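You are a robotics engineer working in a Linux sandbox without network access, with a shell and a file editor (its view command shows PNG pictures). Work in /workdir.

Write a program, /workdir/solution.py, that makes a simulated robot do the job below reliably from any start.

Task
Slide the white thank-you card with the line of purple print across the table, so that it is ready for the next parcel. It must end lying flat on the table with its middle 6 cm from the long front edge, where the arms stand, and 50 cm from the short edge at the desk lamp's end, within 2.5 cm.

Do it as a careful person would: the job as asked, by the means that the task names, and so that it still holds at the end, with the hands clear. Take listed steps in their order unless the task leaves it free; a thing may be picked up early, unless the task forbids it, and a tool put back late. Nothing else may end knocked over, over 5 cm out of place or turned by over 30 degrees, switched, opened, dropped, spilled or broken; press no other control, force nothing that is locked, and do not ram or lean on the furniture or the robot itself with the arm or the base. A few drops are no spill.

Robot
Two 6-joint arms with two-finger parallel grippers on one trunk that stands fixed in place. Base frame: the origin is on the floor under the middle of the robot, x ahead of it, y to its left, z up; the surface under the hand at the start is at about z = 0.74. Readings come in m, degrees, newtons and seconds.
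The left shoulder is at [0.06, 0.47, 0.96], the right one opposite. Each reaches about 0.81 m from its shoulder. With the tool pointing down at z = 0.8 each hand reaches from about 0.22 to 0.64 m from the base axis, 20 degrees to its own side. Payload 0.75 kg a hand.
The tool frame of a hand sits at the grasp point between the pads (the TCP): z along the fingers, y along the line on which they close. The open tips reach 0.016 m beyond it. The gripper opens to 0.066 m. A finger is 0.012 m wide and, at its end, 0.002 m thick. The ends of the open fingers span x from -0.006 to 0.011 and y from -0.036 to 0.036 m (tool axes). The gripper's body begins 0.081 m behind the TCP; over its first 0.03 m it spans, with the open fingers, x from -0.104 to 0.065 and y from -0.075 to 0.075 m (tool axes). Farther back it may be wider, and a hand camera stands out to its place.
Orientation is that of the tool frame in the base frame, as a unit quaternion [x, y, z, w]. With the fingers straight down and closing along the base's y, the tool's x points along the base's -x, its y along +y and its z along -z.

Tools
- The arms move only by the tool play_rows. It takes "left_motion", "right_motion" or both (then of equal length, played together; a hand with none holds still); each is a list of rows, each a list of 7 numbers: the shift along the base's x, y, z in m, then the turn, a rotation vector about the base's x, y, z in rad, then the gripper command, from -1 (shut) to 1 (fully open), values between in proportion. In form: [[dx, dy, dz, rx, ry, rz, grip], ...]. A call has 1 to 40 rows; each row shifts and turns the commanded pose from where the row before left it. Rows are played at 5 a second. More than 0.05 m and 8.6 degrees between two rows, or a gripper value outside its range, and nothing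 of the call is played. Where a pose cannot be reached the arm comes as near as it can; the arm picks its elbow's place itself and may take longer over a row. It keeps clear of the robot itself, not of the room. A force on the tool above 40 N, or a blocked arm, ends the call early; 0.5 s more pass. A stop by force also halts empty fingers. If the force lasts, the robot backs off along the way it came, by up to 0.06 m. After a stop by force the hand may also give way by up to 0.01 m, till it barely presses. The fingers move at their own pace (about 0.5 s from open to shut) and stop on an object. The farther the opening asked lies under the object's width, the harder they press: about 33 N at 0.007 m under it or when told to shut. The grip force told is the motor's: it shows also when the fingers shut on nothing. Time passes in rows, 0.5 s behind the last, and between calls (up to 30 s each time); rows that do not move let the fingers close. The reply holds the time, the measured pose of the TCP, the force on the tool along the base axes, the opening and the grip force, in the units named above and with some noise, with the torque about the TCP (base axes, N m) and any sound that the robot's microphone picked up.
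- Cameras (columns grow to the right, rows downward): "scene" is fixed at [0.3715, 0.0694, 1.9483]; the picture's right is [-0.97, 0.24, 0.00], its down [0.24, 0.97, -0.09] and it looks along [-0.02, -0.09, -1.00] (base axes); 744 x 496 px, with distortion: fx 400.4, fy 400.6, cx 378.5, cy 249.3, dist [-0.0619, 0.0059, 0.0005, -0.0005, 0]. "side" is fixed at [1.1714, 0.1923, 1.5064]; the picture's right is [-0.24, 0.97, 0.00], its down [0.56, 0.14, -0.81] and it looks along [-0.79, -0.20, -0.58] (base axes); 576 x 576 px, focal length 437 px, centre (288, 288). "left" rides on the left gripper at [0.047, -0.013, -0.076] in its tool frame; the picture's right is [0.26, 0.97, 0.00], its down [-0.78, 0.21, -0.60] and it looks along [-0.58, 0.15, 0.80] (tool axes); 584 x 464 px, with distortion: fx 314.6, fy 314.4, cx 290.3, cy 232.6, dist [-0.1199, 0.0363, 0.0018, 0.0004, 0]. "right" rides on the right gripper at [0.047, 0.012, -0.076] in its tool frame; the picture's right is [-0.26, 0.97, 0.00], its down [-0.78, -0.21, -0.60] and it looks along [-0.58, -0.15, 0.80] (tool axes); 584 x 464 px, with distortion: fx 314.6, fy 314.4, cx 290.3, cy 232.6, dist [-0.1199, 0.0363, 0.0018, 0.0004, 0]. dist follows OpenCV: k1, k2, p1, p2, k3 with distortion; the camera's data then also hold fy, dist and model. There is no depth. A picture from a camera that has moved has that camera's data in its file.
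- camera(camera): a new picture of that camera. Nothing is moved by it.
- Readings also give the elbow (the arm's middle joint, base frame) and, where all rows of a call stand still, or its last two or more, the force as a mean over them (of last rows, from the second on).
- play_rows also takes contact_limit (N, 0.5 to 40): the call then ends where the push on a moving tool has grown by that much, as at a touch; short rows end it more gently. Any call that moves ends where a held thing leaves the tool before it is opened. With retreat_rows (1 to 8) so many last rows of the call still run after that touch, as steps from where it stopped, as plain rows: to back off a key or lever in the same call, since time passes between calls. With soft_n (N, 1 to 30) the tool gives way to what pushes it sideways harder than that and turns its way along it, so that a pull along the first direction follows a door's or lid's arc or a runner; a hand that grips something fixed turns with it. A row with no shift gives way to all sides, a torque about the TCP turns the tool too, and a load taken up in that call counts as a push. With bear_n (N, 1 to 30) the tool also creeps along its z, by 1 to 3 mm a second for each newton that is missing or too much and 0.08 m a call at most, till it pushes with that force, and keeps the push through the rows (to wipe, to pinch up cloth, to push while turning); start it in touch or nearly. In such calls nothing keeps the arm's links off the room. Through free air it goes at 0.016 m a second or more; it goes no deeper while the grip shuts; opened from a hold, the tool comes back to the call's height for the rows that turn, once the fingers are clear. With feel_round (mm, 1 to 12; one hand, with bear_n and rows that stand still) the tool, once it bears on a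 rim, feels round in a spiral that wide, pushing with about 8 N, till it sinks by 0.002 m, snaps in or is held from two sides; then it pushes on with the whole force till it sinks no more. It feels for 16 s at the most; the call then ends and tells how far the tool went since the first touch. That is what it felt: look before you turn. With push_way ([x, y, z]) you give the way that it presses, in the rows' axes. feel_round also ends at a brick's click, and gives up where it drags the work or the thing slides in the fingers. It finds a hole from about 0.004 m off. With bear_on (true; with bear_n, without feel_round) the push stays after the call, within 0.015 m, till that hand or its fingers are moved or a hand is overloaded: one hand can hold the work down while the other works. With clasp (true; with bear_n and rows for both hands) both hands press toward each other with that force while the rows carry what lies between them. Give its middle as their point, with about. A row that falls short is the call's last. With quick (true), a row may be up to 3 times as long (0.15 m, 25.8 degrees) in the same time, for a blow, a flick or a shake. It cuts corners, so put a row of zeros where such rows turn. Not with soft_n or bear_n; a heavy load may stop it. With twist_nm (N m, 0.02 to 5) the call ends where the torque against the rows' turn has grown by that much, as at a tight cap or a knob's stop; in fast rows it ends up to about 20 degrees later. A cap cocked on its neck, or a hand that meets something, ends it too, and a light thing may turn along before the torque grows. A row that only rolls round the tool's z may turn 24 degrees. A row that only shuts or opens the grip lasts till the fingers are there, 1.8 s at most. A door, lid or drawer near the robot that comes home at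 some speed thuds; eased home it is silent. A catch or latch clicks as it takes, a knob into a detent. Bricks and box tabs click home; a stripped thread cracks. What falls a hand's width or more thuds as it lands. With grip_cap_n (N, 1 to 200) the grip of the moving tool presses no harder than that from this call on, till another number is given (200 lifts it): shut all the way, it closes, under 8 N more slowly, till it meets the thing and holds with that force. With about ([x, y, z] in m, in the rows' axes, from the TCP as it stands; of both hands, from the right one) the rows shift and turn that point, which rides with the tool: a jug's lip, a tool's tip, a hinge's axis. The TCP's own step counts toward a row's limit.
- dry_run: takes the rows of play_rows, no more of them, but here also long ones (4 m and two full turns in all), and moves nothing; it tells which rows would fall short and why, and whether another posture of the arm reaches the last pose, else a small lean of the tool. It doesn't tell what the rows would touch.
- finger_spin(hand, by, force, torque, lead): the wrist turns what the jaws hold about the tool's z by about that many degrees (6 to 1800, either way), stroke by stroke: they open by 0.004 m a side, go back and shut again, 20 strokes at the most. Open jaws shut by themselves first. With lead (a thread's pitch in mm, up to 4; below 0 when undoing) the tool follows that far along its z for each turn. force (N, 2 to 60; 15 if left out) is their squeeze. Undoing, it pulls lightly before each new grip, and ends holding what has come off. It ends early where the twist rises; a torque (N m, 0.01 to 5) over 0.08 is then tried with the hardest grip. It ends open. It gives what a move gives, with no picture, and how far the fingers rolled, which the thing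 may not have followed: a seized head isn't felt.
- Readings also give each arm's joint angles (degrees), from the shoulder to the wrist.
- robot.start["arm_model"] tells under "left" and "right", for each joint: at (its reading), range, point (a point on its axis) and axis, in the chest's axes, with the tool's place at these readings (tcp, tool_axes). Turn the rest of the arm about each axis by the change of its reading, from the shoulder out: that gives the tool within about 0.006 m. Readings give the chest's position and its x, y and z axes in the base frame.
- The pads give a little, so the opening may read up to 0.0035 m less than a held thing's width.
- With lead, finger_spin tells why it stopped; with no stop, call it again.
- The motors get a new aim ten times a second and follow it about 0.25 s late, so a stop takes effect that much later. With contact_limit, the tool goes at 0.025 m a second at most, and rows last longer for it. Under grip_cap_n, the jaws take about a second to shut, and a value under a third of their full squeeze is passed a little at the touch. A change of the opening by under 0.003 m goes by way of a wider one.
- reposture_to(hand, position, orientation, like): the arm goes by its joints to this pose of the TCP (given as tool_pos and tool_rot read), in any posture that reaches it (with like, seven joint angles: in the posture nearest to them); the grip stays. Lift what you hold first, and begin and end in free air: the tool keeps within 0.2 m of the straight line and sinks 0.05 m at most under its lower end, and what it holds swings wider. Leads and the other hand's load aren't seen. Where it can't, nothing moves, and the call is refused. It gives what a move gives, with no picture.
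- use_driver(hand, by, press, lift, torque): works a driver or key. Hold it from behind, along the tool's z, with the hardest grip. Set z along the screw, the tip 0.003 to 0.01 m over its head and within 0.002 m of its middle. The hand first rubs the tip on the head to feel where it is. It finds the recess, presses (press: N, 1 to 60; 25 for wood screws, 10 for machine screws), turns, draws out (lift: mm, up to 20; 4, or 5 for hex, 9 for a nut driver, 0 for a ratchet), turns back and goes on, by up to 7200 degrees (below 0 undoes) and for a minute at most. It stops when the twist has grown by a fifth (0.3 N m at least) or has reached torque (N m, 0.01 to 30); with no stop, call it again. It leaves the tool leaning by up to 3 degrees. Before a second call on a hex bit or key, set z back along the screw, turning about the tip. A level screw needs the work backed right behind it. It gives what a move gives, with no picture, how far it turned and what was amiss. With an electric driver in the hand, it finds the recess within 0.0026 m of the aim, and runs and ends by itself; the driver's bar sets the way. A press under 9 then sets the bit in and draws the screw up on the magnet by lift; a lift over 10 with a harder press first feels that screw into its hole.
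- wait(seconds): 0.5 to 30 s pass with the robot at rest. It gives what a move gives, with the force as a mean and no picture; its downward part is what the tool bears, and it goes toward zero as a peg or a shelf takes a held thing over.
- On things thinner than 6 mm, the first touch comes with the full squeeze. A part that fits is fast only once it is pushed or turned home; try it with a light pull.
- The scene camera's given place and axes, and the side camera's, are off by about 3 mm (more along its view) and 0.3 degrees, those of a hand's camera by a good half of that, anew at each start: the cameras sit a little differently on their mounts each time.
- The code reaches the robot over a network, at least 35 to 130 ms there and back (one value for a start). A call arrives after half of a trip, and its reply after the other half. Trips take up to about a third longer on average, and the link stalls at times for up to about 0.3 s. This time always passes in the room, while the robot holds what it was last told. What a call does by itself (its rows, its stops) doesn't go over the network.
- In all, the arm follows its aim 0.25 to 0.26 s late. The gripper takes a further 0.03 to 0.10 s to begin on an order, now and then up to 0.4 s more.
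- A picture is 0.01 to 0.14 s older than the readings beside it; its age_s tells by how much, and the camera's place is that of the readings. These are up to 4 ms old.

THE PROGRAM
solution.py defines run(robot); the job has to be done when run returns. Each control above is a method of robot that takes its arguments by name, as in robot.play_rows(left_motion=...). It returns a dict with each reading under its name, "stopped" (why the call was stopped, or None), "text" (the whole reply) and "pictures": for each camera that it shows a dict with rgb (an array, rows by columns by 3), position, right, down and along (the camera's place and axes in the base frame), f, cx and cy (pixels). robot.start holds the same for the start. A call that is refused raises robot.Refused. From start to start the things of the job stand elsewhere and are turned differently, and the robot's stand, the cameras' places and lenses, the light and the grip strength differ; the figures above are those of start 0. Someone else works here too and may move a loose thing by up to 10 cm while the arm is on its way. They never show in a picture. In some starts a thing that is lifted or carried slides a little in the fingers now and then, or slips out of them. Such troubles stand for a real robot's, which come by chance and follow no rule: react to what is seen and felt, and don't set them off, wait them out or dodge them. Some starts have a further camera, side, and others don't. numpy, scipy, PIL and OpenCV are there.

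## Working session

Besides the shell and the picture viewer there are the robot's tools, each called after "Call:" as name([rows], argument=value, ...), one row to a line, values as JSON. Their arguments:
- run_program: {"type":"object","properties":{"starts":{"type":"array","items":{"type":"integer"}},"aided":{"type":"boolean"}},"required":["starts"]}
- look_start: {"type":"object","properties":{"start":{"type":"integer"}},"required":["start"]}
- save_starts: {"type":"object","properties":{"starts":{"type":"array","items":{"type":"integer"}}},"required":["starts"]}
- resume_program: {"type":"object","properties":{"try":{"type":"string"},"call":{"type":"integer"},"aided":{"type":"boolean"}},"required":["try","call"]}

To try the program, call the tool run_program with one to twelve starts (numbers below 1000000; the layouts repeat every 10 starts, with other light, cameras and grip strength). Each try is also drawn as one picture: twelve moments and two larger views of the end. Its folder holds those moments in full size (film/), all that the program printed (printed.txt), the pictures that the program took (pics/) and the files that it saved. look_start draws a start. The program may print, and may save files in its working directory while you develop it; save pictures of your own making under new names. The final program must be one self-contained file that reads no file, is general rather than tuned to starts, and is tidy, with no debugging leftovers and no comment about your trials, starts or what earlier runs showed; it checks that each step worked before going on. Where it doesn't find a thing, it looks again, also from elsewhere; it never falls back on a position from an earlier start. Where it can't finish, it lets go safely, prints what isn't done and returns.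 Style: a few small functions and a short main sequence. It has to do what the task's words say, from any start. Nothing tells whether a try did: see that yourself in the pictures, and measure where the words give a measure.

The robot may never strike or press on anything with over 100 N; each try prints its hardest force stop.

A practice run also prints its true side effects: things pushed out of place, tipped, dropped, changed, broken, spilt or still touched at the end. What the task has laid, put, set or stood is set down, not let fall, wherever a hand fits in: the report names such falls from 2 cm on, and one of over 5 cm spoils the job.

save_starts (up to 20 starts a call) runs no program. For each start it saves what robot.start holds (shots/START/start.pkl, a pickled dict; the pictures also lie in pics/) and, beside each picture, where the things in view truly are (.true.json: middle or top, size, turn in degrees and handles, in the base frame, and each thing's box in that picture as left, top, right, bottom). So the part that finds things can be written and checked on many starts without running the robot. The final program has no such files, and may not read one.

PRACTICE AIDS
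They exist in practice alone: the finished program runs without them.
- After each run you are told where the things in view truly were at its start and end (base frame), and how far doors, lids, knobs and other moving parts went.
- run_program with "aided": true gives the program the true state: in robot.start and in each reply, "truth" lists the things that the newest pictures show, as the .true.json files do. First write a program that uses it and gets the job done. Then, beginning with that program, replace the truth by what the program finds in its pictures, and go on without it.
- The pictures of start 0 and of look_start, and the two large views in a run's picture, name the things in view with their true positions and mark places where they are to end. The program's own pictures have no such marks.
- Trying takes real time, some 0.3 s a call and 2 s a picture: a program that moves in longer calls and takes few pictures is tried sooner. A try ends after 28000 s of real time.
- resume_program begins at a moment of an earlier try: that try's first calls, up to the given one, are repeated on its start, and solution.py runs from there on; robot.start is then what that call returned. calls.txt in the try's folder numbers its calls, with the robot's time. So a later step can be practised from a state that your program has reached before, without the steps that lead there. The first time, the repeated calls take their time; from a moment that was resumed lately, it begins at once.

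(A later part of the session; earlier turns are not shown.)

View /workdir/pics/m_scene_0.png

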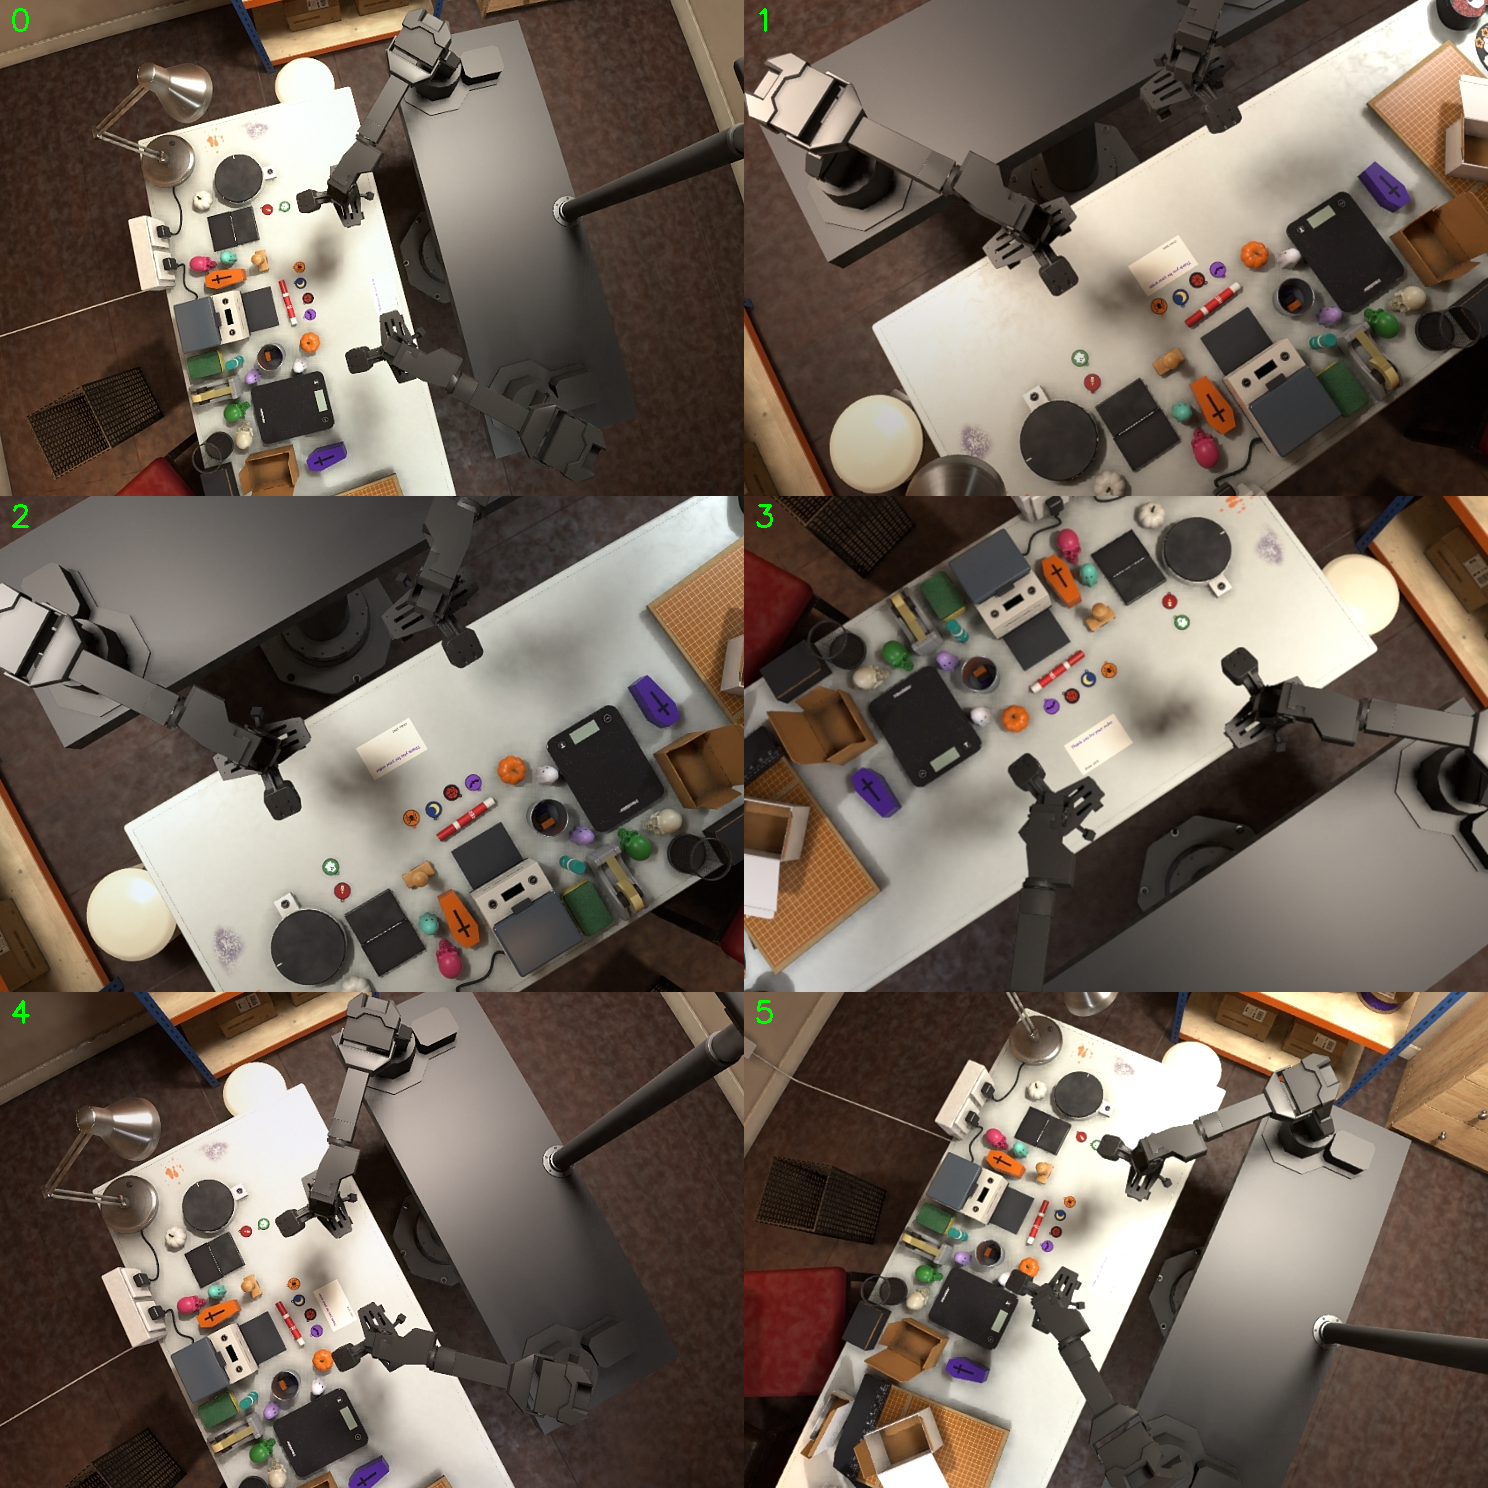

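View /workdir/pics/m_scene_6.png

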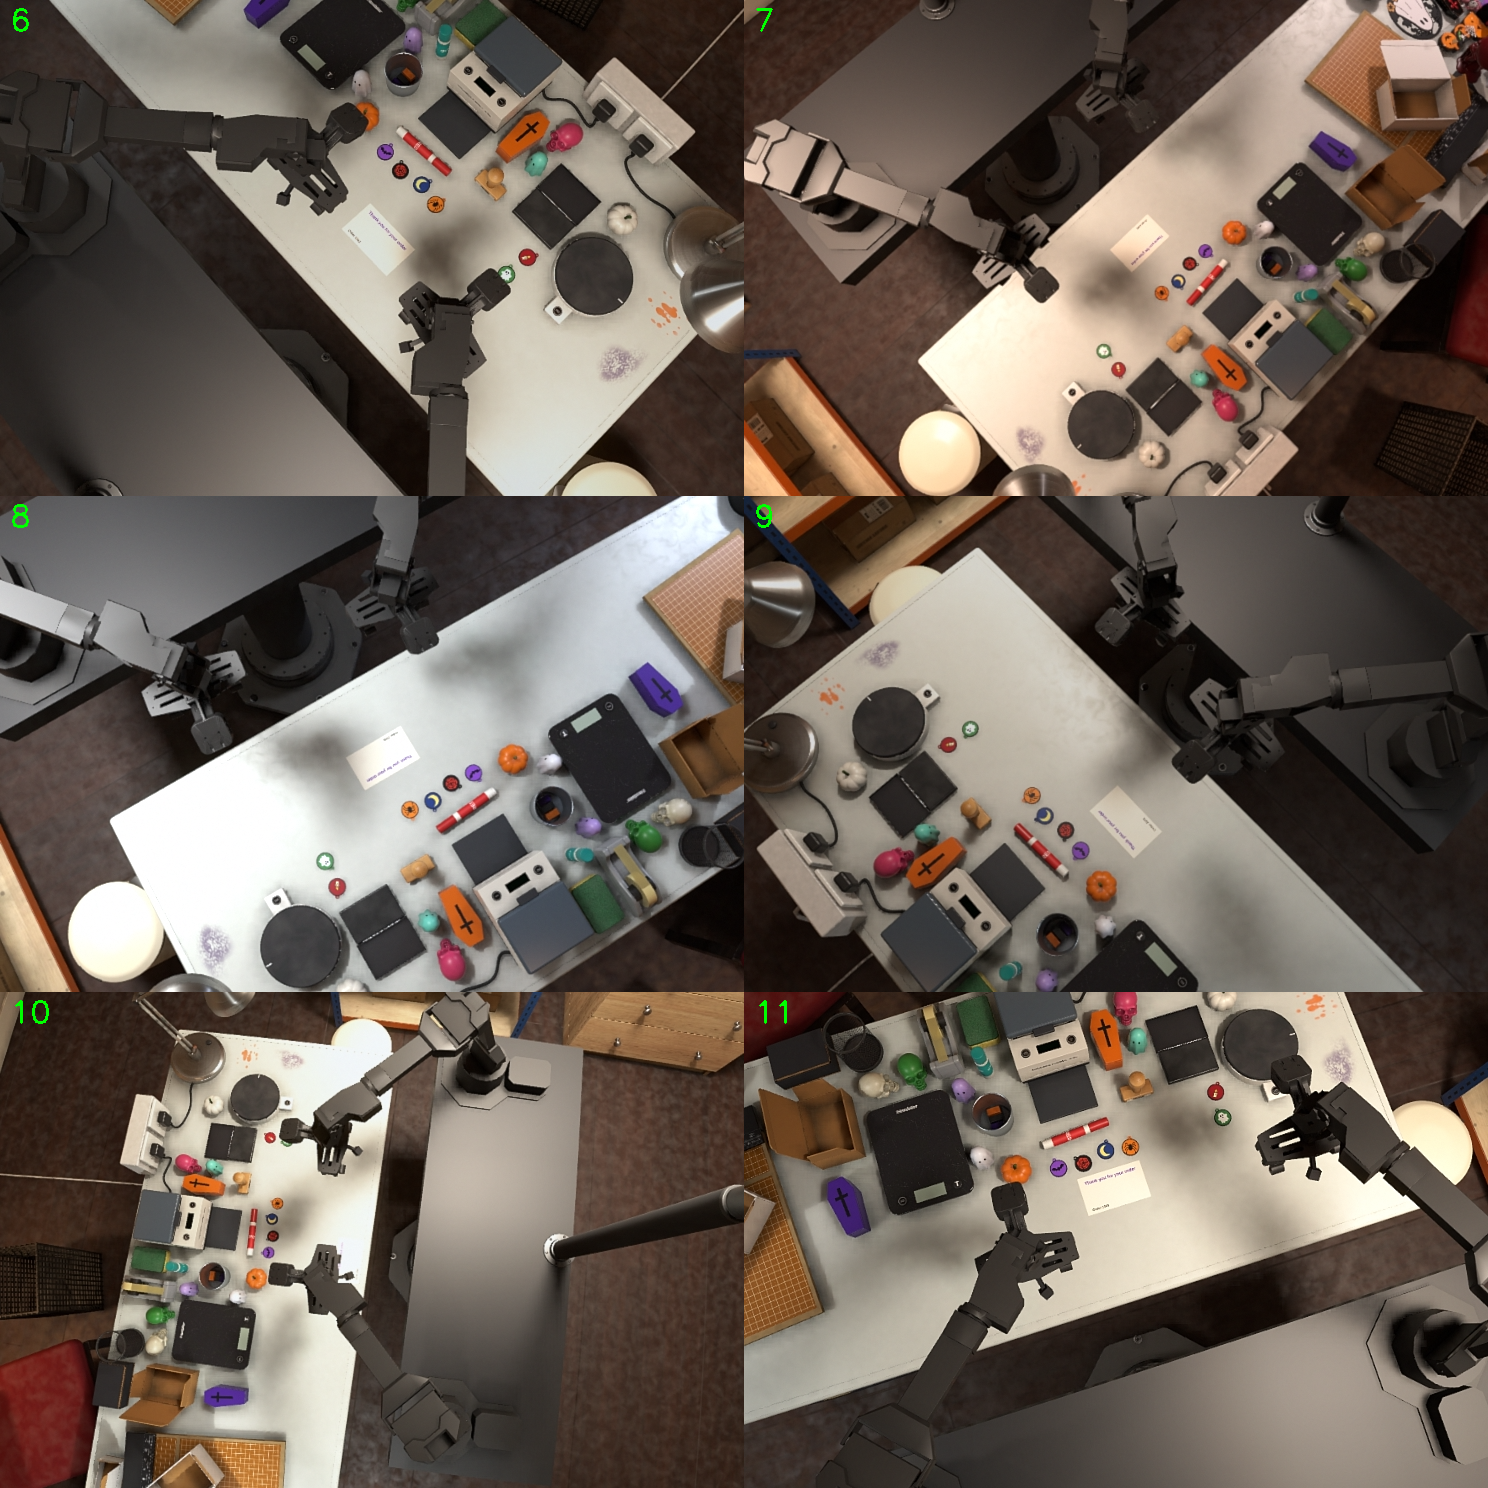

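View /workdir/pics/m_scene_12.png

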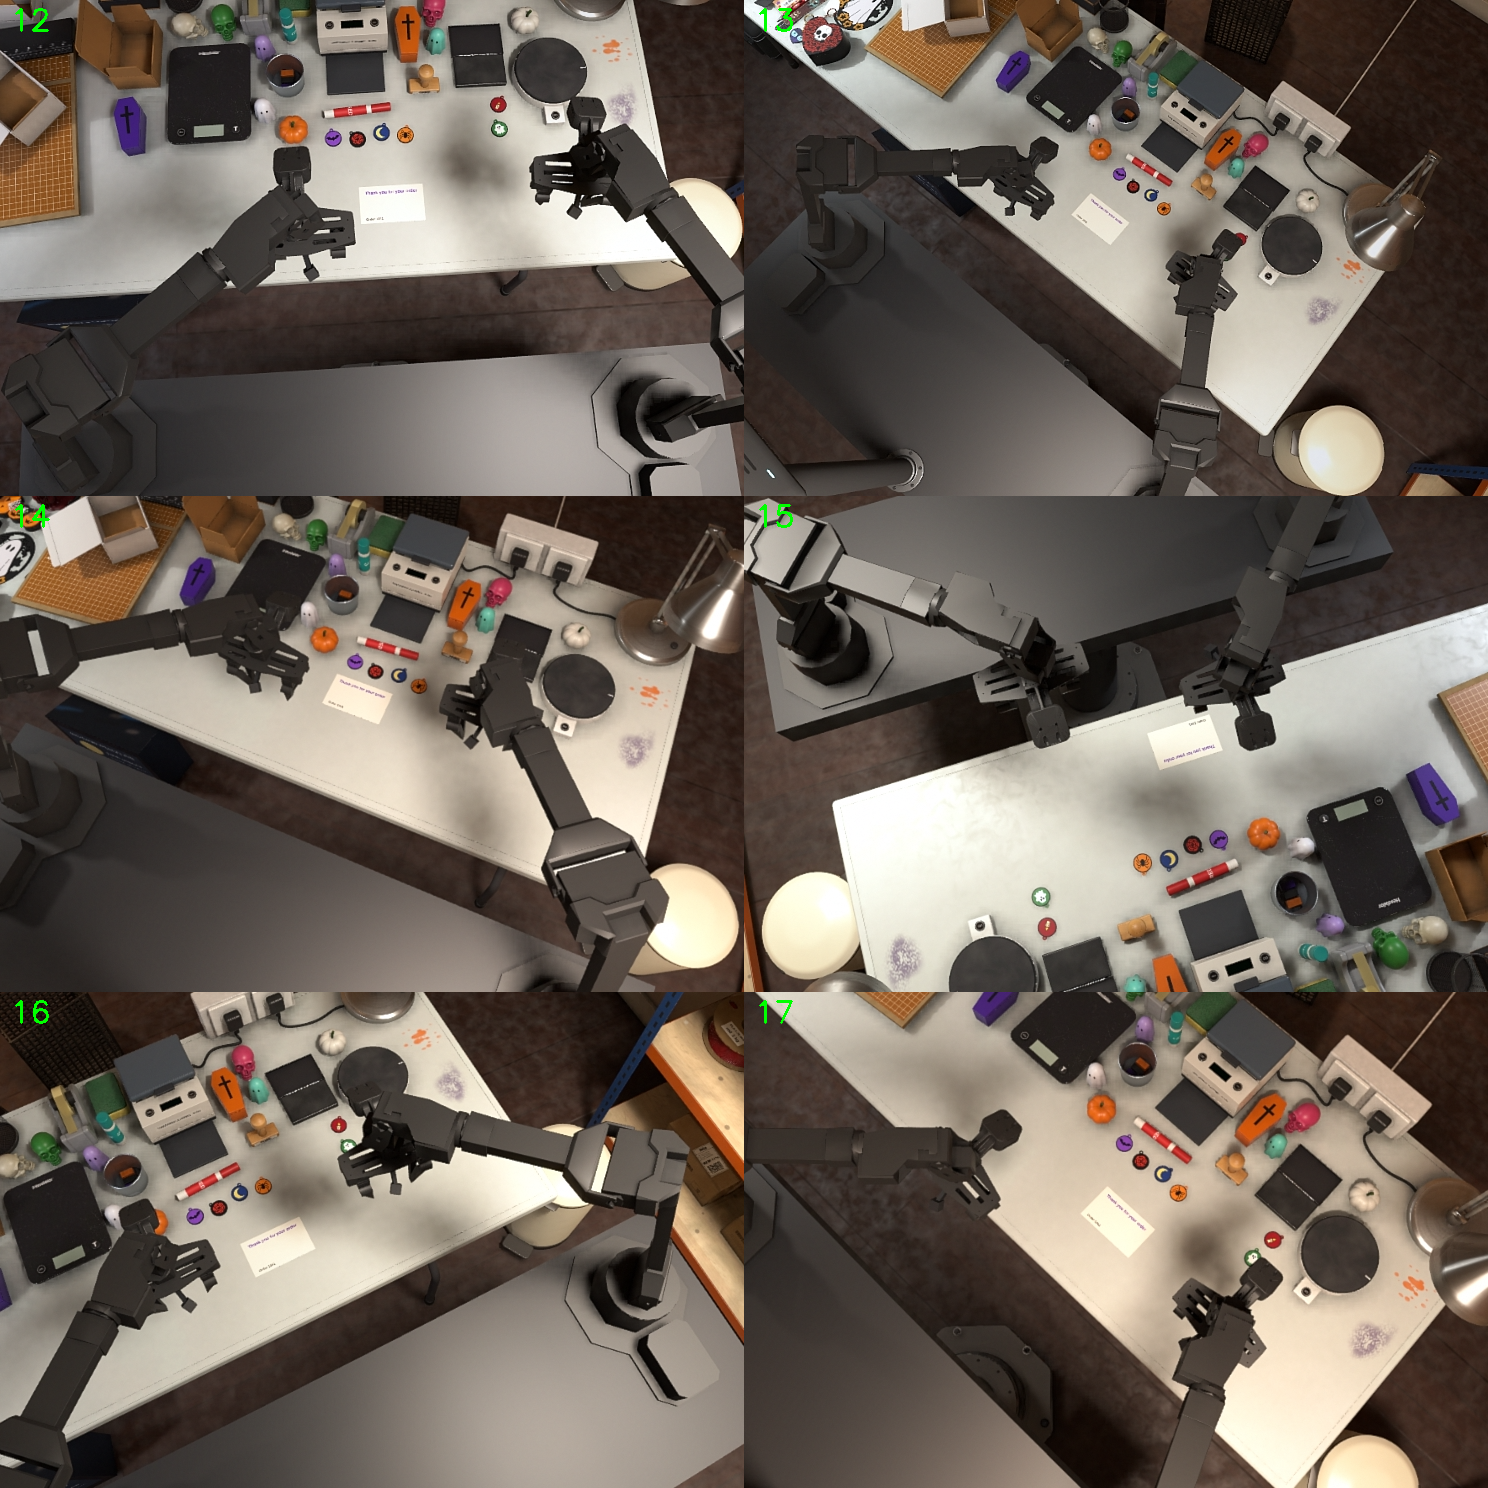

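```bash
cd /workdir && mkdir -p dev && cat > dev/common.py <<'EOF'
import pickle,json,numpy as np,cv2
def load(i): return pickle.load(open(f'/workdir/shots/{i}/start.pkl','rb'))
def truth(i):
    al={}
    import os
    for c in ['scene','side','left','right']:
        p=f'/workdir/shots/{i}/pics/000_{c}.true.json'
        if os.path.exists(p):
            for x in json.load(open(p))['things']: al[x['name']]=x
    return al
def project(pic,P):
    d=np.asarray(P,float)-pic['position']
    z=d@pic['along']; x=d@pic['right']/z; y=d@pic['down']/z
    k1,k2,p1,p2,k3=pic.get('dist',np.zeros(5))
    r2=x*x+y*y; g=1+k1*r2+k2*r2**2+k3*r2**3
    u=x*g+2*p1*x*y+p2*(r2+2*x*x); v=y*g+p1*(r2+2*y*y)+2*p2*x*y
    uv=np.stack([pic['f']*u+pic['cx'],pic.get('fy',pic['f'])*v+pic['cy']],-1)
    uv[(z<0.01)|(r2>2.2)]=-1e4
    return uv
def top(pic,x0,x1,y0,y1,res,z=0.74):
    X,Y=np.meshgrid(np.arange(x1,x0,-res),np.arange(y1,y0,-res),indexing='ij')
    uv=project(pic,np.stack([X,Y,X*0+z],-1)).astype(np.float32)
    return cv2.remap(pic['rgb'],uv[...,0],uv[...,1],cv2.INTER_CUBIC)
def sheet(ims,n,name):
    ims=list(ims)
    while len(ims)%n: ims.append(ims[0]*0)
    cv2.imwrite(name,np.vstack([np.hstack(ims[k:k+n]) for k in range(0,len(ims),n)])[...,::-1])
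EOF
cat > dev/a.py <<'EOF'
from common import *
for c in ['scene','side']:
    ims=[]
    for i in range(20):
        s=load(i); t=truth(i); fx,fy,_=t['front strip']['top']
        im=top(s['pictures'][c],0.15,0.85,-0.8,0.45,0.0033)
        gx,gy=fx-0.135,fy-0.57
        cv2.circle(im,(int((0.45-gy)/0.0033),int((0.85-gx)/0.0033)),3,(255,0,0),1)
        cv2.putText(im,str(i),(5,20),0,.7,(0,255,0),2)
        ims.append(im)
    sheet(ims,4,f'/workdir/pics/top_{c}.png')
EOF
cd dev && python3 a.py
```

```text
(no output)
```

View /workdir/pics/top_scene.png

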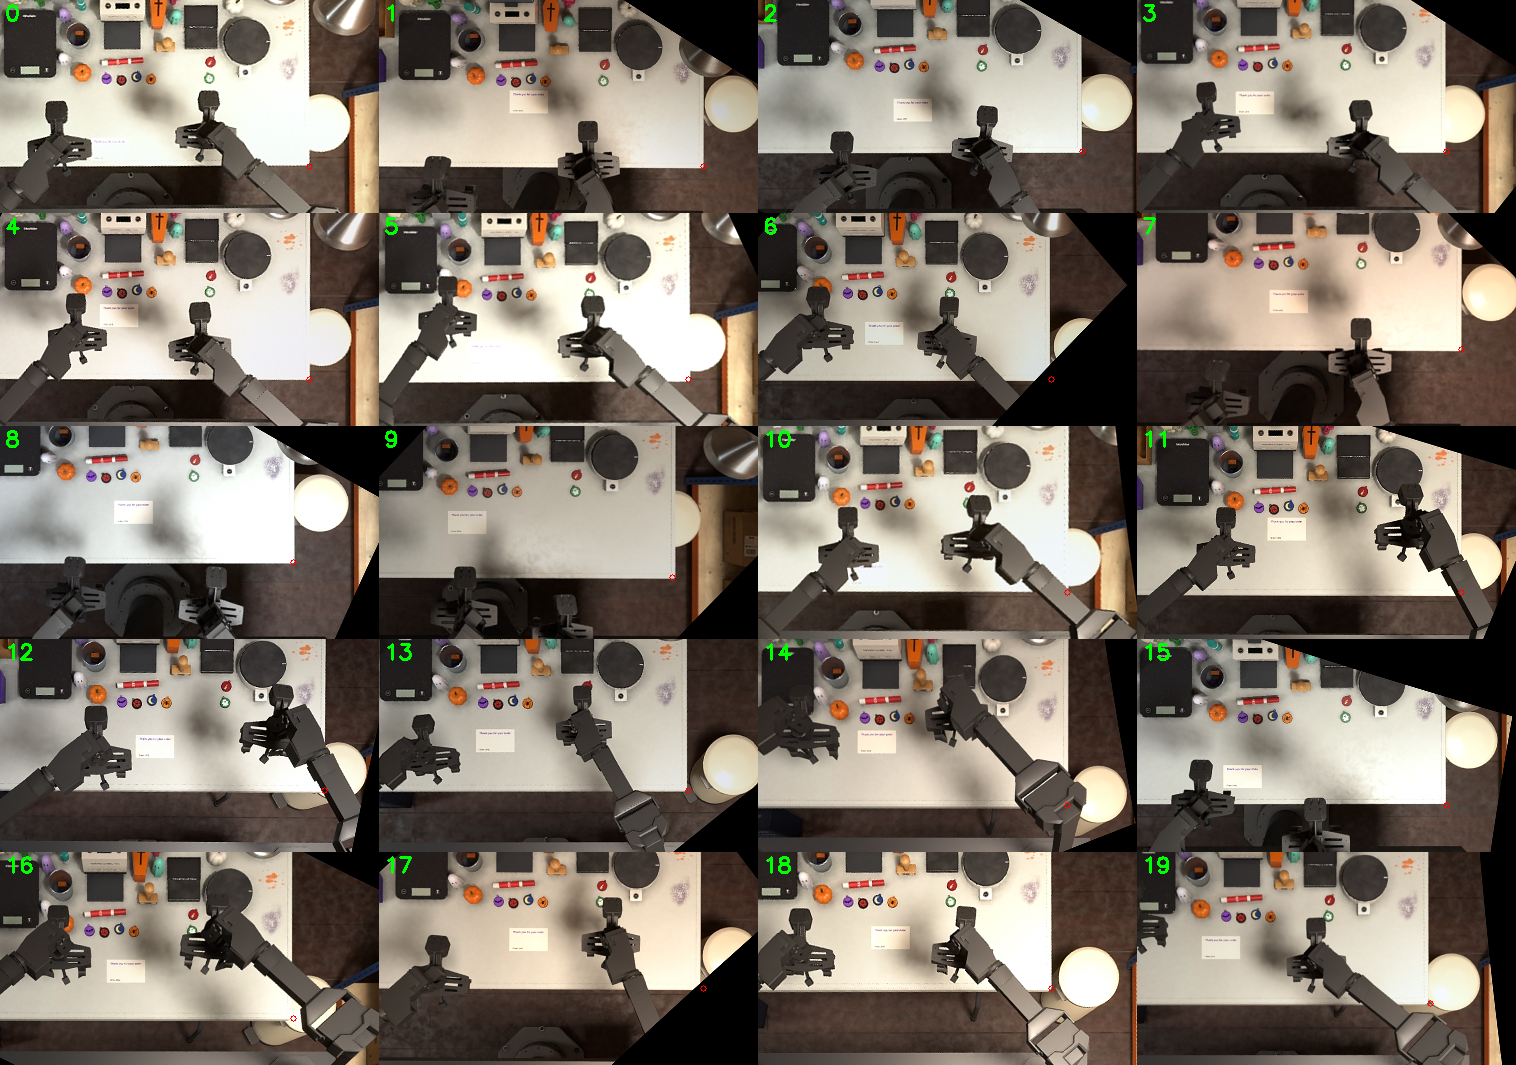

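View /workdir/pics/top_side.png

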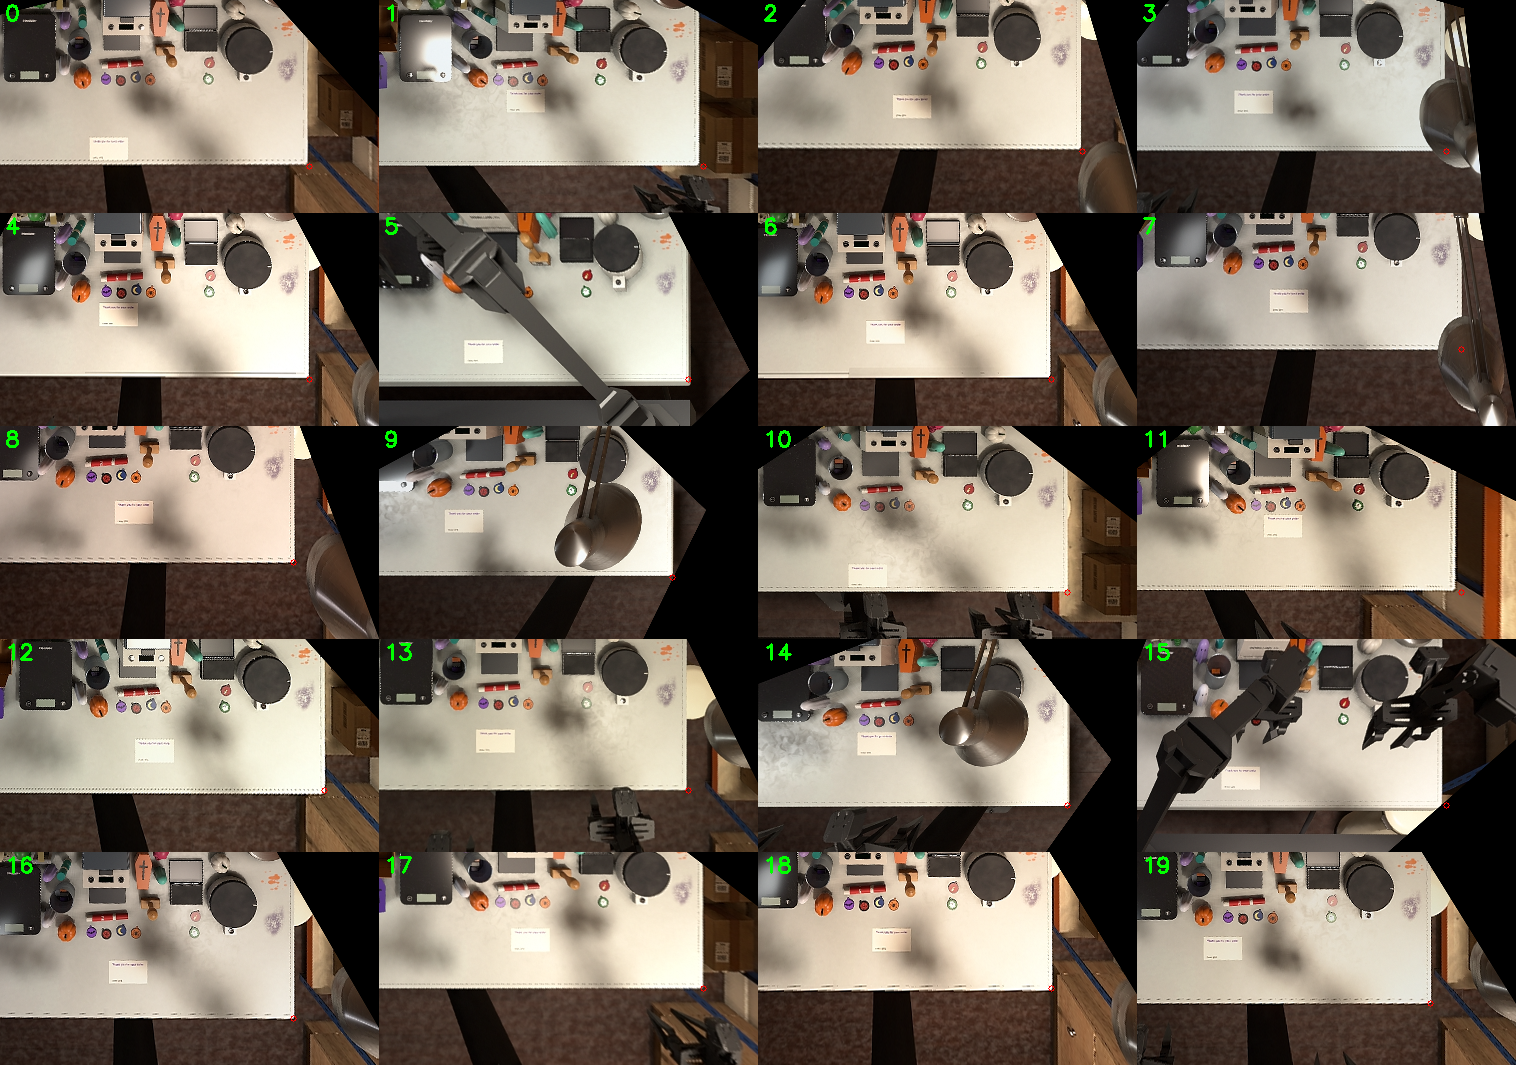

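Call:
look_start(start=9)

```text
clock: 0.0
left_tool_pos: [0.3607, 0.2122, 1.0072]
left_tool_rot: [0.001, 1.0, 0.004, -0.004]
left_wrist_force: [-0.3, -0.2, -0.8]
left_torque: [0.02, 0.02, 0.01]
left_opening: 0.0659
left_finger_force: 0.1
left_joint angles: [40.6, 8.1, 0.0, 89.9, 0.0, 82.7, 40.5]
left_elbow: [0.137, 0.4047, 1.2492]
right_tool_pos: [0.2854, -0.0469, 0.9191]
right_tool_rot: [-0.001, 1.0, -0.006, -0.003]
right_wrist_force: [-0.1, -0.2, -0.2]
right_torque: [0.03, -0.02, 0.01]
right_opening: 0.0659
right_finger_force: 0.1
right_joint angles: [61.9, 27.8, 0.0, 77.4, 0.1, 75.6, 61.8]
right_elbow: [0.1511, -0.3008, 1.1997]
chest position: [-0.0001, 0.0, 0.9599]
chest axes: [[1.0, 0.0, 0.0], [0.0, 1.0, 0.0], [0.0, 0.0, 1.0]]
pictures: runs/002_start9/pics/000_scene.png, runs/002_start9/pics/000_right.png, runs/002_start9/pics/000_left.png, runs/002_start9/pics/000_side.png
```

View /workdir/runs/002_start9/pics/000_scene.png

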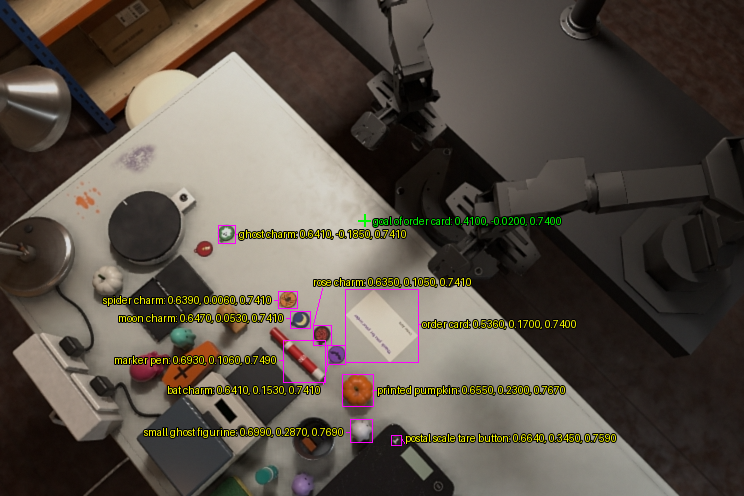

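```bash
cd /workdir && cat > solution.py <<'EOF'
import numpy as np
from scipy.spatial.transform import Rotation as Rot
SH={'left':np.array([0.06,0.47]),'right':np.array([0.06,-0.47])}
def show(tag,r,h):
    print(tag,'t',r['clock'],'p',r[h+'_tool_pos'],'F',r[h+'_wrist_force'],'q',r[h+'_joint angles'],'stop',r['stopped'])
def pose(r,h): return np.array(r[h+'_tool_pos']),Rot.from_quat(r[h+'_tool_rot'])
def card(r):
    for t in r.get('truth',[]):
        if t['name']=='order card': return t
def run(robot):
    r=robot.start
    T={t['name']:t for t in r['truth']}
    c=np.array(T['order card']['centre'][:2]); g=np.array(T['front strip']['top'][:2])+[-0.075,-0.07]
    far={h:max(np.linalg.norm(c-s),np.linalg.norm(g-s)) for h,s in SH.items()}
    h=min(far,key=far.get); o='left' if h=='right' else 'right'
    lean=np.clip(np.arcsin(np.clip((far[h]-0.55)/0.216,0,1)),np.radians(15),np.radians(40))
    d=(c+g)/2-SH[h]; d/=np.linalg.norm(d)
    z=np.r_[d*np.sin(lean),-np.cos(lean)]; y=np.r_[-d[1],d[0],0]; R=Rot.from_matrix(np.c_[np.cross(y,z),y,z])
    print(h,far,np.degrees(lean),c,g)
    def go(h,p0,R0,p1,R1,step=0.04,grip=-1,**k):
        w=(R1*R0.inv()).as_rotvec(); n=int(max(np.linalg.norm(p1-p0)/step,np.linalg.norm(w)/0.13))+1
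        return robot.play_rows(**{h+'_motion':[[*((p1-p0)/n),*(w/n),grip]]*n},**k)
    p,Ro=pose(r,o); r=go(o,p,Ro,np.array([0.33,SH[o][1]*0.8,1.0]),Ro,grip=1); show('park',r,o); print(r['text'],list(r['pictures']))
    p,R0=pose(r,h); tgt=np.r_[c,0.74]-0.016*z
    r=go(h,p,R0,tgt+[0,0,0.10],R); show('hover',r,h); print('cmd',tgt+[0,0,0.10],list(r['pictures']),card(r))
    r=go(h,tgt+[0,0,0.10],R,tgt+[0,0,0.03],R); show('low',r,h)
    print('touch z expected',tgt)
    for i in range(9):
        r=robot.play_rows(**{h+'_motion':[[0,0,-0.004,0,0,0,-1]]}); show('step%d'%i,r,h)
    print(card(r))
    for i in range(3):
        r=go(h,np.r_[c,0],R,np.r_[c+(g-c)/3,0],R,step=0.01); show('slide',r,h); print(card(r))
    r=go(h,np.zeros(3),R,np.array([0,0,0.1]),R,step=0.02); show('up',r,h); print(card(r))
    r=robot.camera(camera='scene'); print(r.keys(),card(r),g)
EOF
```

```text
(no output)
```

Call:
run_program(starts=[0,8], aided=true)

```text
start 0: the program ran to its end; ended at 20 s after 17 calls; force stops 0; side effects: none; picture: runs/003_start0/film.png
truly, at the start (base frame, m): order card middle [0.357, 0.093, 0.74], turned -90.0 degrees; front strip top [0.435, 0.0, 0.74], turned -90.0 degrees; ghost charm middle [0.591, -0.235, 0.741], turned -72.0 degrees; spider charm middle [0.589, -0.044, 0.741], turned -102.0 degrees; moon charm middle [0.597, 0.003, 0.741], turned -110.0 degrees; candle charm middle [0.644, -0.241, 0.741], turned -120.0 degrees; printed pumpkin middle [0.605, 0.18, 0.767], turned -90.0 degrees; key of the turntable middle [0.605, -0.35, 0.757], slid to -0.0 (shut 0.0, open 0.002); rose charm middle [0.585, 0.055, 0.741], turned -50.0 degrees; rubber stamp middle [0.69, -0.09, 0.779], turned -90.0 degrees; bat charm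 middle [0.591, 0.103, 0.741], turned -80.0 degrees; marker pen cap middle [0.647, 0.002, 0.749], turned 4.0 degrees; postal scale tare button middle [0.614, 0.295, 0.759], slid to -0.0 (shut 0.0, open 0.002); small ghost figurine middle [0.649, 0.237, 0.769], turned -78.0 degrees; ink pad middle [0.719, -0.208, 0.747], turned -90.0 degrees; marker pen middle [0.643, 0.056, 0.749], turned 4.0 degrees
truly, at the end (base frame, m): order card middle [0.364, -0.054, 0.74], turned -94.0 degrees; front strip top [0.435, 0.0, 0.74], turned -90.0 degrees; spider charm middle [0.589, -0.044, 0.741], turned -102.0 degrees; moon charm middle [0.597, 0.003, 0.741], turned -110.0 degrees; rose charm middle [0.585, 0.055, 0.741], turned -50.0 degrees; bat charm middle [0.591, 0.103, 0.741], turned -80.0 degrees; ghost charm middle [0.591, -0.235, 0.741], turned -72.0 degrees; marker pen cap middle [0.647, 0.002, 0.749], turned 4.0 degrees; marker pen middle [0.643, 0.056, 0.749], turned 4.0 degrees; rubber stamp middle [0.69, -0.09, 0.779], turned -90.0 degrees; candle charm middle [0.644, -0.241, 0.741], turned -120.0 degrees; printed pumpkin middle [0.605, 0.18, 0.767], turned -90.0 degrees; key of the turntable middle [0.605, -0.35, 0.757], slid to -0.0 (shut 0.0, open 0.002); ink pad middle [0.719, -0.208, 0.747], turned -90.0 degrees; small ghost figurine middle [0.649, 0.237, 0.769], turned -78.0 degrees; turntable plate middle [0.7, -0.35, 0.771], turned to -0.0 degrees (shut 0.0, open 360.0)
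truly, parts that move: key of the turntable slides from 0 (shut) to 2 (open) mm: -0 at the start, -0 to -0 on the way, -0 at the end; postal scale tare button slides from 0 (shut) to 2 (open) mm: -0 at the start, -0 to -0 on the way, -0 at the end; power key of the postal scale slides from 0 (shut) to 2 (open) mm: -0 at the start, -0 to -0 on the way, -0 at the end; turntable plate turns from 0 (shut) to 360 (open) degrees: -0 at the start, -0 to -0 on the way, -0 at the end
792] F [2.7, -2.4, 4.6] q [50.6, 29.2, 0.0, 105.6, 5.6, 26.8, -10.5] stop None
touch z expected [0.3542624  0.097205   0.75519288]
step0 t 6.1 p [0.3544, 0.0974, 0.7872] F [2.9, -1.3, 6.8] q [50.6, 29.9, 0.0, 105.6, 5.8, 26.1, -10.7] stop None
step1 t 6.8 p [0.3541, 0.0973, 0.7823] F [0.2, 0.2, 6.7] q [50.6, 30.5, 0.0, 105.6, 5.9, 25.5, -11.0] stop None
step2 t 7.6 p [0.3539, 0.0976, 0.7792] F [-0.8, 1.2, 6.0] q [50.6, 31.0, 0.0, 105.7, 6.0, 25.2, -11.2] stop None
step3 t 8.4 p [0.3541, 0.0974, 0.7748] F [-0.3, 0.4, 5.4] q [50.6, 31.6, 0.0, 105.7, 6.2, 24.5, -11.3] stop None
step4 t 9.2 p [0.3542, 0.0971, 0.7712] F [2.3, -2.0, 5.4] q [50.6, 32.1, 0.0, 105.7, 6.3, 23.9, -11.4] stop None
step5 t 10.0 p [0.3542, 0.0971, 0.7672] F [1.5, -1.7, 5.4] q [50.6, 32.6, 0.0, 105.7, 6.6, 23.2, -11.7] stop None
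step6 t 10.8 p [0.3541, 0.0973, 0.7629] F [1.4, -1.3, 5.4] q [50.6, 33.2, 0.0, 105.7, 6.7, 22.7, -11.9] stop None
step7 t 11.6 p [0.3535, 0.0975, 0.7588] F [0.6, -1.7, 5.0] q [50.6, 33.8, 0.0, 105.8, 7.0, 22.2, -12.3] stop None
step8 t 12.4 p [0.3536, 0.0974, 0.7551] F [0.6, -1.7, 6.4] q [50.6, 34.3, 0.0, 105.8, 7.2, 21.5, -12.6] stop None
{'name': 'order card', 'centre': [0.357, 0.093, 0.74], 'size': [0.127, 0.076, 0.0], 'yaw': -90.0, 'tilt': 0, 'foot_top_z': [0.74, 0.74]}
slide t 14.2 p [0.3571, 0.0454, 0.7545] F [-7.9, 14.0, 7.3] q [54.5, 39.9, 0.0, 94.1, 2.8, 27.3, -4.4] stop None
{'name': 'order card', 'centre': [0.361, 0.045, 0.74], 'size': [0.127, 0.076, 0.0], 'yaw': -91.0, 'tilt': 0, 'foot_top_z': [0.74, 0.74]}
slide t 16.0 p [0.359, -0.0087, 0.7545] F [-7.8, 15.3, 8.5] q [58.0, 46.6, 0.0, 80.1, 0.2, 34.4, 1.2] stop None
{'name': 'order card', 'centre': [0.364, -0.006, 0.74], 'size': [0.127, 0.076, 0.0], 'yaw': -92.0, 'tilt': 0, 'foot_top_z': [0.74, 0.74]}
slide t 17.8 p [0.3605, -0.062, 0.7545] F [-9.0, 18.2, 7.7] q [60.8, 55.3, 0.0, 62.0, -1.1, 43.9, 4.8] stop None
{'name': 'order card', 'centre': [0.367, -0.058, 0.74], 'size': [0.127, 0.076, 0.0], 'yaw': -94.0, 'tilt': 0, 'foot_top_z': [0.74, 0.74]}
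up t 19.6 p [0.3568, -0.058, 0.8203] F [-0.1, 0.7, -7.7] q [61.0, 49.7, 0.0, 58.9, -1.1, 55.7, 4.9] stop None
{'name': 'order card', 'centre': [0.364, -0.054, 0.74], 'size': [0.127, 0.076, 0.0], 'yaw': -94.0, 'tilt': 0, 'foot_top_z': [0.74, 0.74]}
dict_keys(['stopped', 'text', 'taken', 'truth', 'pictures']) {'name': 'order card', 'centre': [0.364, -0.054, 0.74], 'size': [0.127, 0.076, 0.0], 'yaw': -94.0, 'tilt': 0, 'foot_top_z': [0.74, 0.74]} [ 0.36 -0.07]

start 8: the program ran to its end; ended at 19 s after 17 calls; force stops 0; side effects: none; picture: runs/003_start8/film.png
truly, at the start (base frame, m): order card middle [0.571, 0.013, 0.74], turned -90.0 degrees; front strip top [0.535, 0.05, 0.74], turned -90.0 degrees; rose charm middle [0.685, 0.105, 0.741], turned -50.0 degrees; bat charm middle [0.691, 0.152, 0.741], turned -80.0 degrees; moon charm middle [0.697, 0.053, 0.741], turned -110.0 degrees; printed pumpkin middle [0.705, 0.23, 0.767], turned -90.0 degrees; spider charm middle [0.689, 0.005, 0.741], turned -102.0 degrees; marker pen middle [0.743, 0.106, 0.749], turned 4.0 degrees; ghost charm middle [0.691, -0.185, 0.741], turned -72.0 degrees; marker pen cap middle [0.747, 0.052, 0.749], turned 4.0 degrees; key of the turntable middle [0.705, -0.3, 0.757], slid to -0.0 (shut 0.0, open 0.002); postal scale tare button middle [0.714, 0.345, 0.759], slid to -0.0 (shut 0.0, open 0.002); small ghost figurine middle [0.749, 0.287, 0.769], turned -78.0 degrees; candle charm middle [0.744, -0.191, 0.741], turned -120.0 degrees
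truly, at the end (base frame, m): order card middle [0.614, 0.069, 0.74], turned -90.0 degrees; front strip top [0.535, 0.05, 0.74], turned -90.0 degrees; spider charm middle [0.689, 0.005, 0.741], turned -102.0 degrees; moon charm middle [0.697, 0.053, 0.741], turned -110.0 degrees; rose charm middle [0.685, 0.105, 0.741], turned -50.0 degrees; bat charm middle [0.691, 0.152, 0.741], turned -80.0 degrees; ghost charm middle [0.691, -0.185, 0.741], turned -72.0 degrees; marker pen cap middle [0.747, 0.052, 0.749], turned 4.0 degrees; marker pen middle [0.743, 0.106, 0.749], turned 4.0 degrees; rubber stamp middle [0.79, -0.04, 0.779], turned -90.0 degrees; candle charm middle [0.744, -0.191, 0.741], turned -120.0 degrees; printed pumpkin middle [0.705, 0.23, 0.767], turned -90.0 degrees; key of the turntable middle [0.705, -0.3, 0.757], slid to -0.0 (shut 0.0, open 0.002); ink pad middle [0.819, -0.158, 0.747], turned -90.0 degrees; small ghost figurine middle [0.749, 0.287, 0.769], turned -78.0 degrees
truly, parts that move: key of the turntable slides from 0 (shut) to 2 (open) mm: -0 at the start, -0 to -0 on the way, -0 at the end; postal scale tare button slides from 0 (shut) to 2 (open) mm: -0 at the start, -0 to -0 on the way, -0 at the end; print key of the label printer slides from 0 (shut) to 2 (open) mm: -0 at the start, -0 to -0 on the way, -0 at the end
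F [3.7, -2.8, 4.1] q [40.4, 56.5, 0.0, 60.3, 10.1, 25.2, -13.6] stop None
touch z expected [0.56403933 0.02023574 0.75245765]
step0 t 5.8 p [0.5634, 0.0212, 0.7798] F [-0.2, 0.1, 5.6] q [40.4, 57.0, 0.0, 60.3, 10.3, 24.7, -13.8] stop None
step1 t 6.6 p [0.5635, 0.0212, 0.7763] F [-0.9, 0.4, 4.3] q [40.4, 57.3, 0.0, 60.3, 10.5, 24.3, -14.0] stop None
step2 t 7.4 p [0.563, 0.0216, 0.7726] F [-1.9, 1.8, 4.4] q [40.4, 57.7, 0.0, 60.3, 10.5, 24.0, -14.0] stop None
step3 t 8.2 p [0.5618, 0.0218, 0.7671] F [-9.7, 9.6, 5.7] q [40.5, 58.2, 0.0, 60.3, 10.5, 23.8, -14.0] stop None
step4 t 9.1 p [0.5614, 0.022, 0.7628] F [-10.3, 7.2, 5.5] q [40.5, 58.7, 0.0, 60.3, 10.8, 23.5, -14.4] stop None
step5 t 9.9 p [0.5607, 0.0227, 0.7577] F [-15.4, 12.7, 7.2] q [40.5, 59.2, 0.0, 60.2, 10.9, 23.2, -14.5] stop None
step6 t 10.7 p [0.5614, 0.022, 0.7554] F [-10.0, 6.7, 5.6] q [40.5, 59.5, 0.0, 60.2, 11.2, 22.7, -14.8] stop None
step7 t 11.5 p [0.5609, 0.0225, 0.7505] F [-16.0, 11.7, 8.1] q [40.5, 60.0, 0.0, 60.1, 11.3, 22.5, -14.9] stop None
step8 t 12.3 p [0.5615, 0.0219, 0.7506] F [-13.1, 11.2, 7.6] q [40.5, 60.1, 0.0, 60.0, 11.5, 22.1, -15.1] stop None
{'name': 'order card', 'centre': [0.614, 0.069, 0.74], 'size': [0.127, 0.076, 0.0], 'yaw': -90.0, 'tilt': 0, 'foot_top_z': [0.74, 0.74]}
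slide t 13.7 p [0.5431, 0.022, 0.7501] F [20.2, -4.1, 1.2] q [42.2, 57.1, 0.0, 67.2, 7.0, 16.5, -8.8] stop None
{'name': 'order card', 'centre': [0.614, 0.069, 0.74], 'size': [0.127, 0.076, 0.0], 'yaw': -90.0, 'tilt': 0, 'foot_top_z': [0.74, 0.74]}
slide t 15.1 p [0.5101, 0.014, 0.7498] F [20.0, -6.7, 0.8] q [45.4, 53.9, 0.0, 74.0, -0.9, 12.8, 1.4] stop None
{'name': 'order card', 'centre': [0.614, 0.069, 0.74], 'size': [0.127, 0.076, 0.0], 'yaw': -90.0, 'tilt': 0, 'foot_top_z': [0.74, 0.74]}
slide t 16.6 p [0.4727, 0.0003, 0.7502] F [13.7, -8.6, -2.8] q [49.6, 51.4, 0.0, 79.1, -15.6, 10.8, 19.1] stop None
{'name': 'order card', 'centre': [0.614, 0.069, 0.74], 'size': [0.127, 0.076, 0.0], 'yaw': -90.0, 'tilt': 0, 'foot_top_z': [0.74, 0.74]}
up t 18.6 p [0.4495, -0.0079, 0.8236] F [5.0, -5.0, -7.9] q [51.8, 41.7, 0.0, 80.6, -8.2, 21.5, 11.9] stop None
{'name': 'order card', 'centre': [0.614, 0.069, 0.74], 'size': [0.127, 0.076, 0.0], 'yaw': -90.0, 'tilt': 0, 'foot_top_z': [0.74, 0.74]}
dict_keys(['stopped', 'text', 'taken', 'truth', 'pictures']) {'name': 'order card', 'centre': [0.614, 0.069, 0.74], 'size': [0.127, 0.076, 0.0], 'yaw': -90.0, 'tilt': 0, 'foot_top_z': [0.74, 0.74]} [ 0.46 -0.02]
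```

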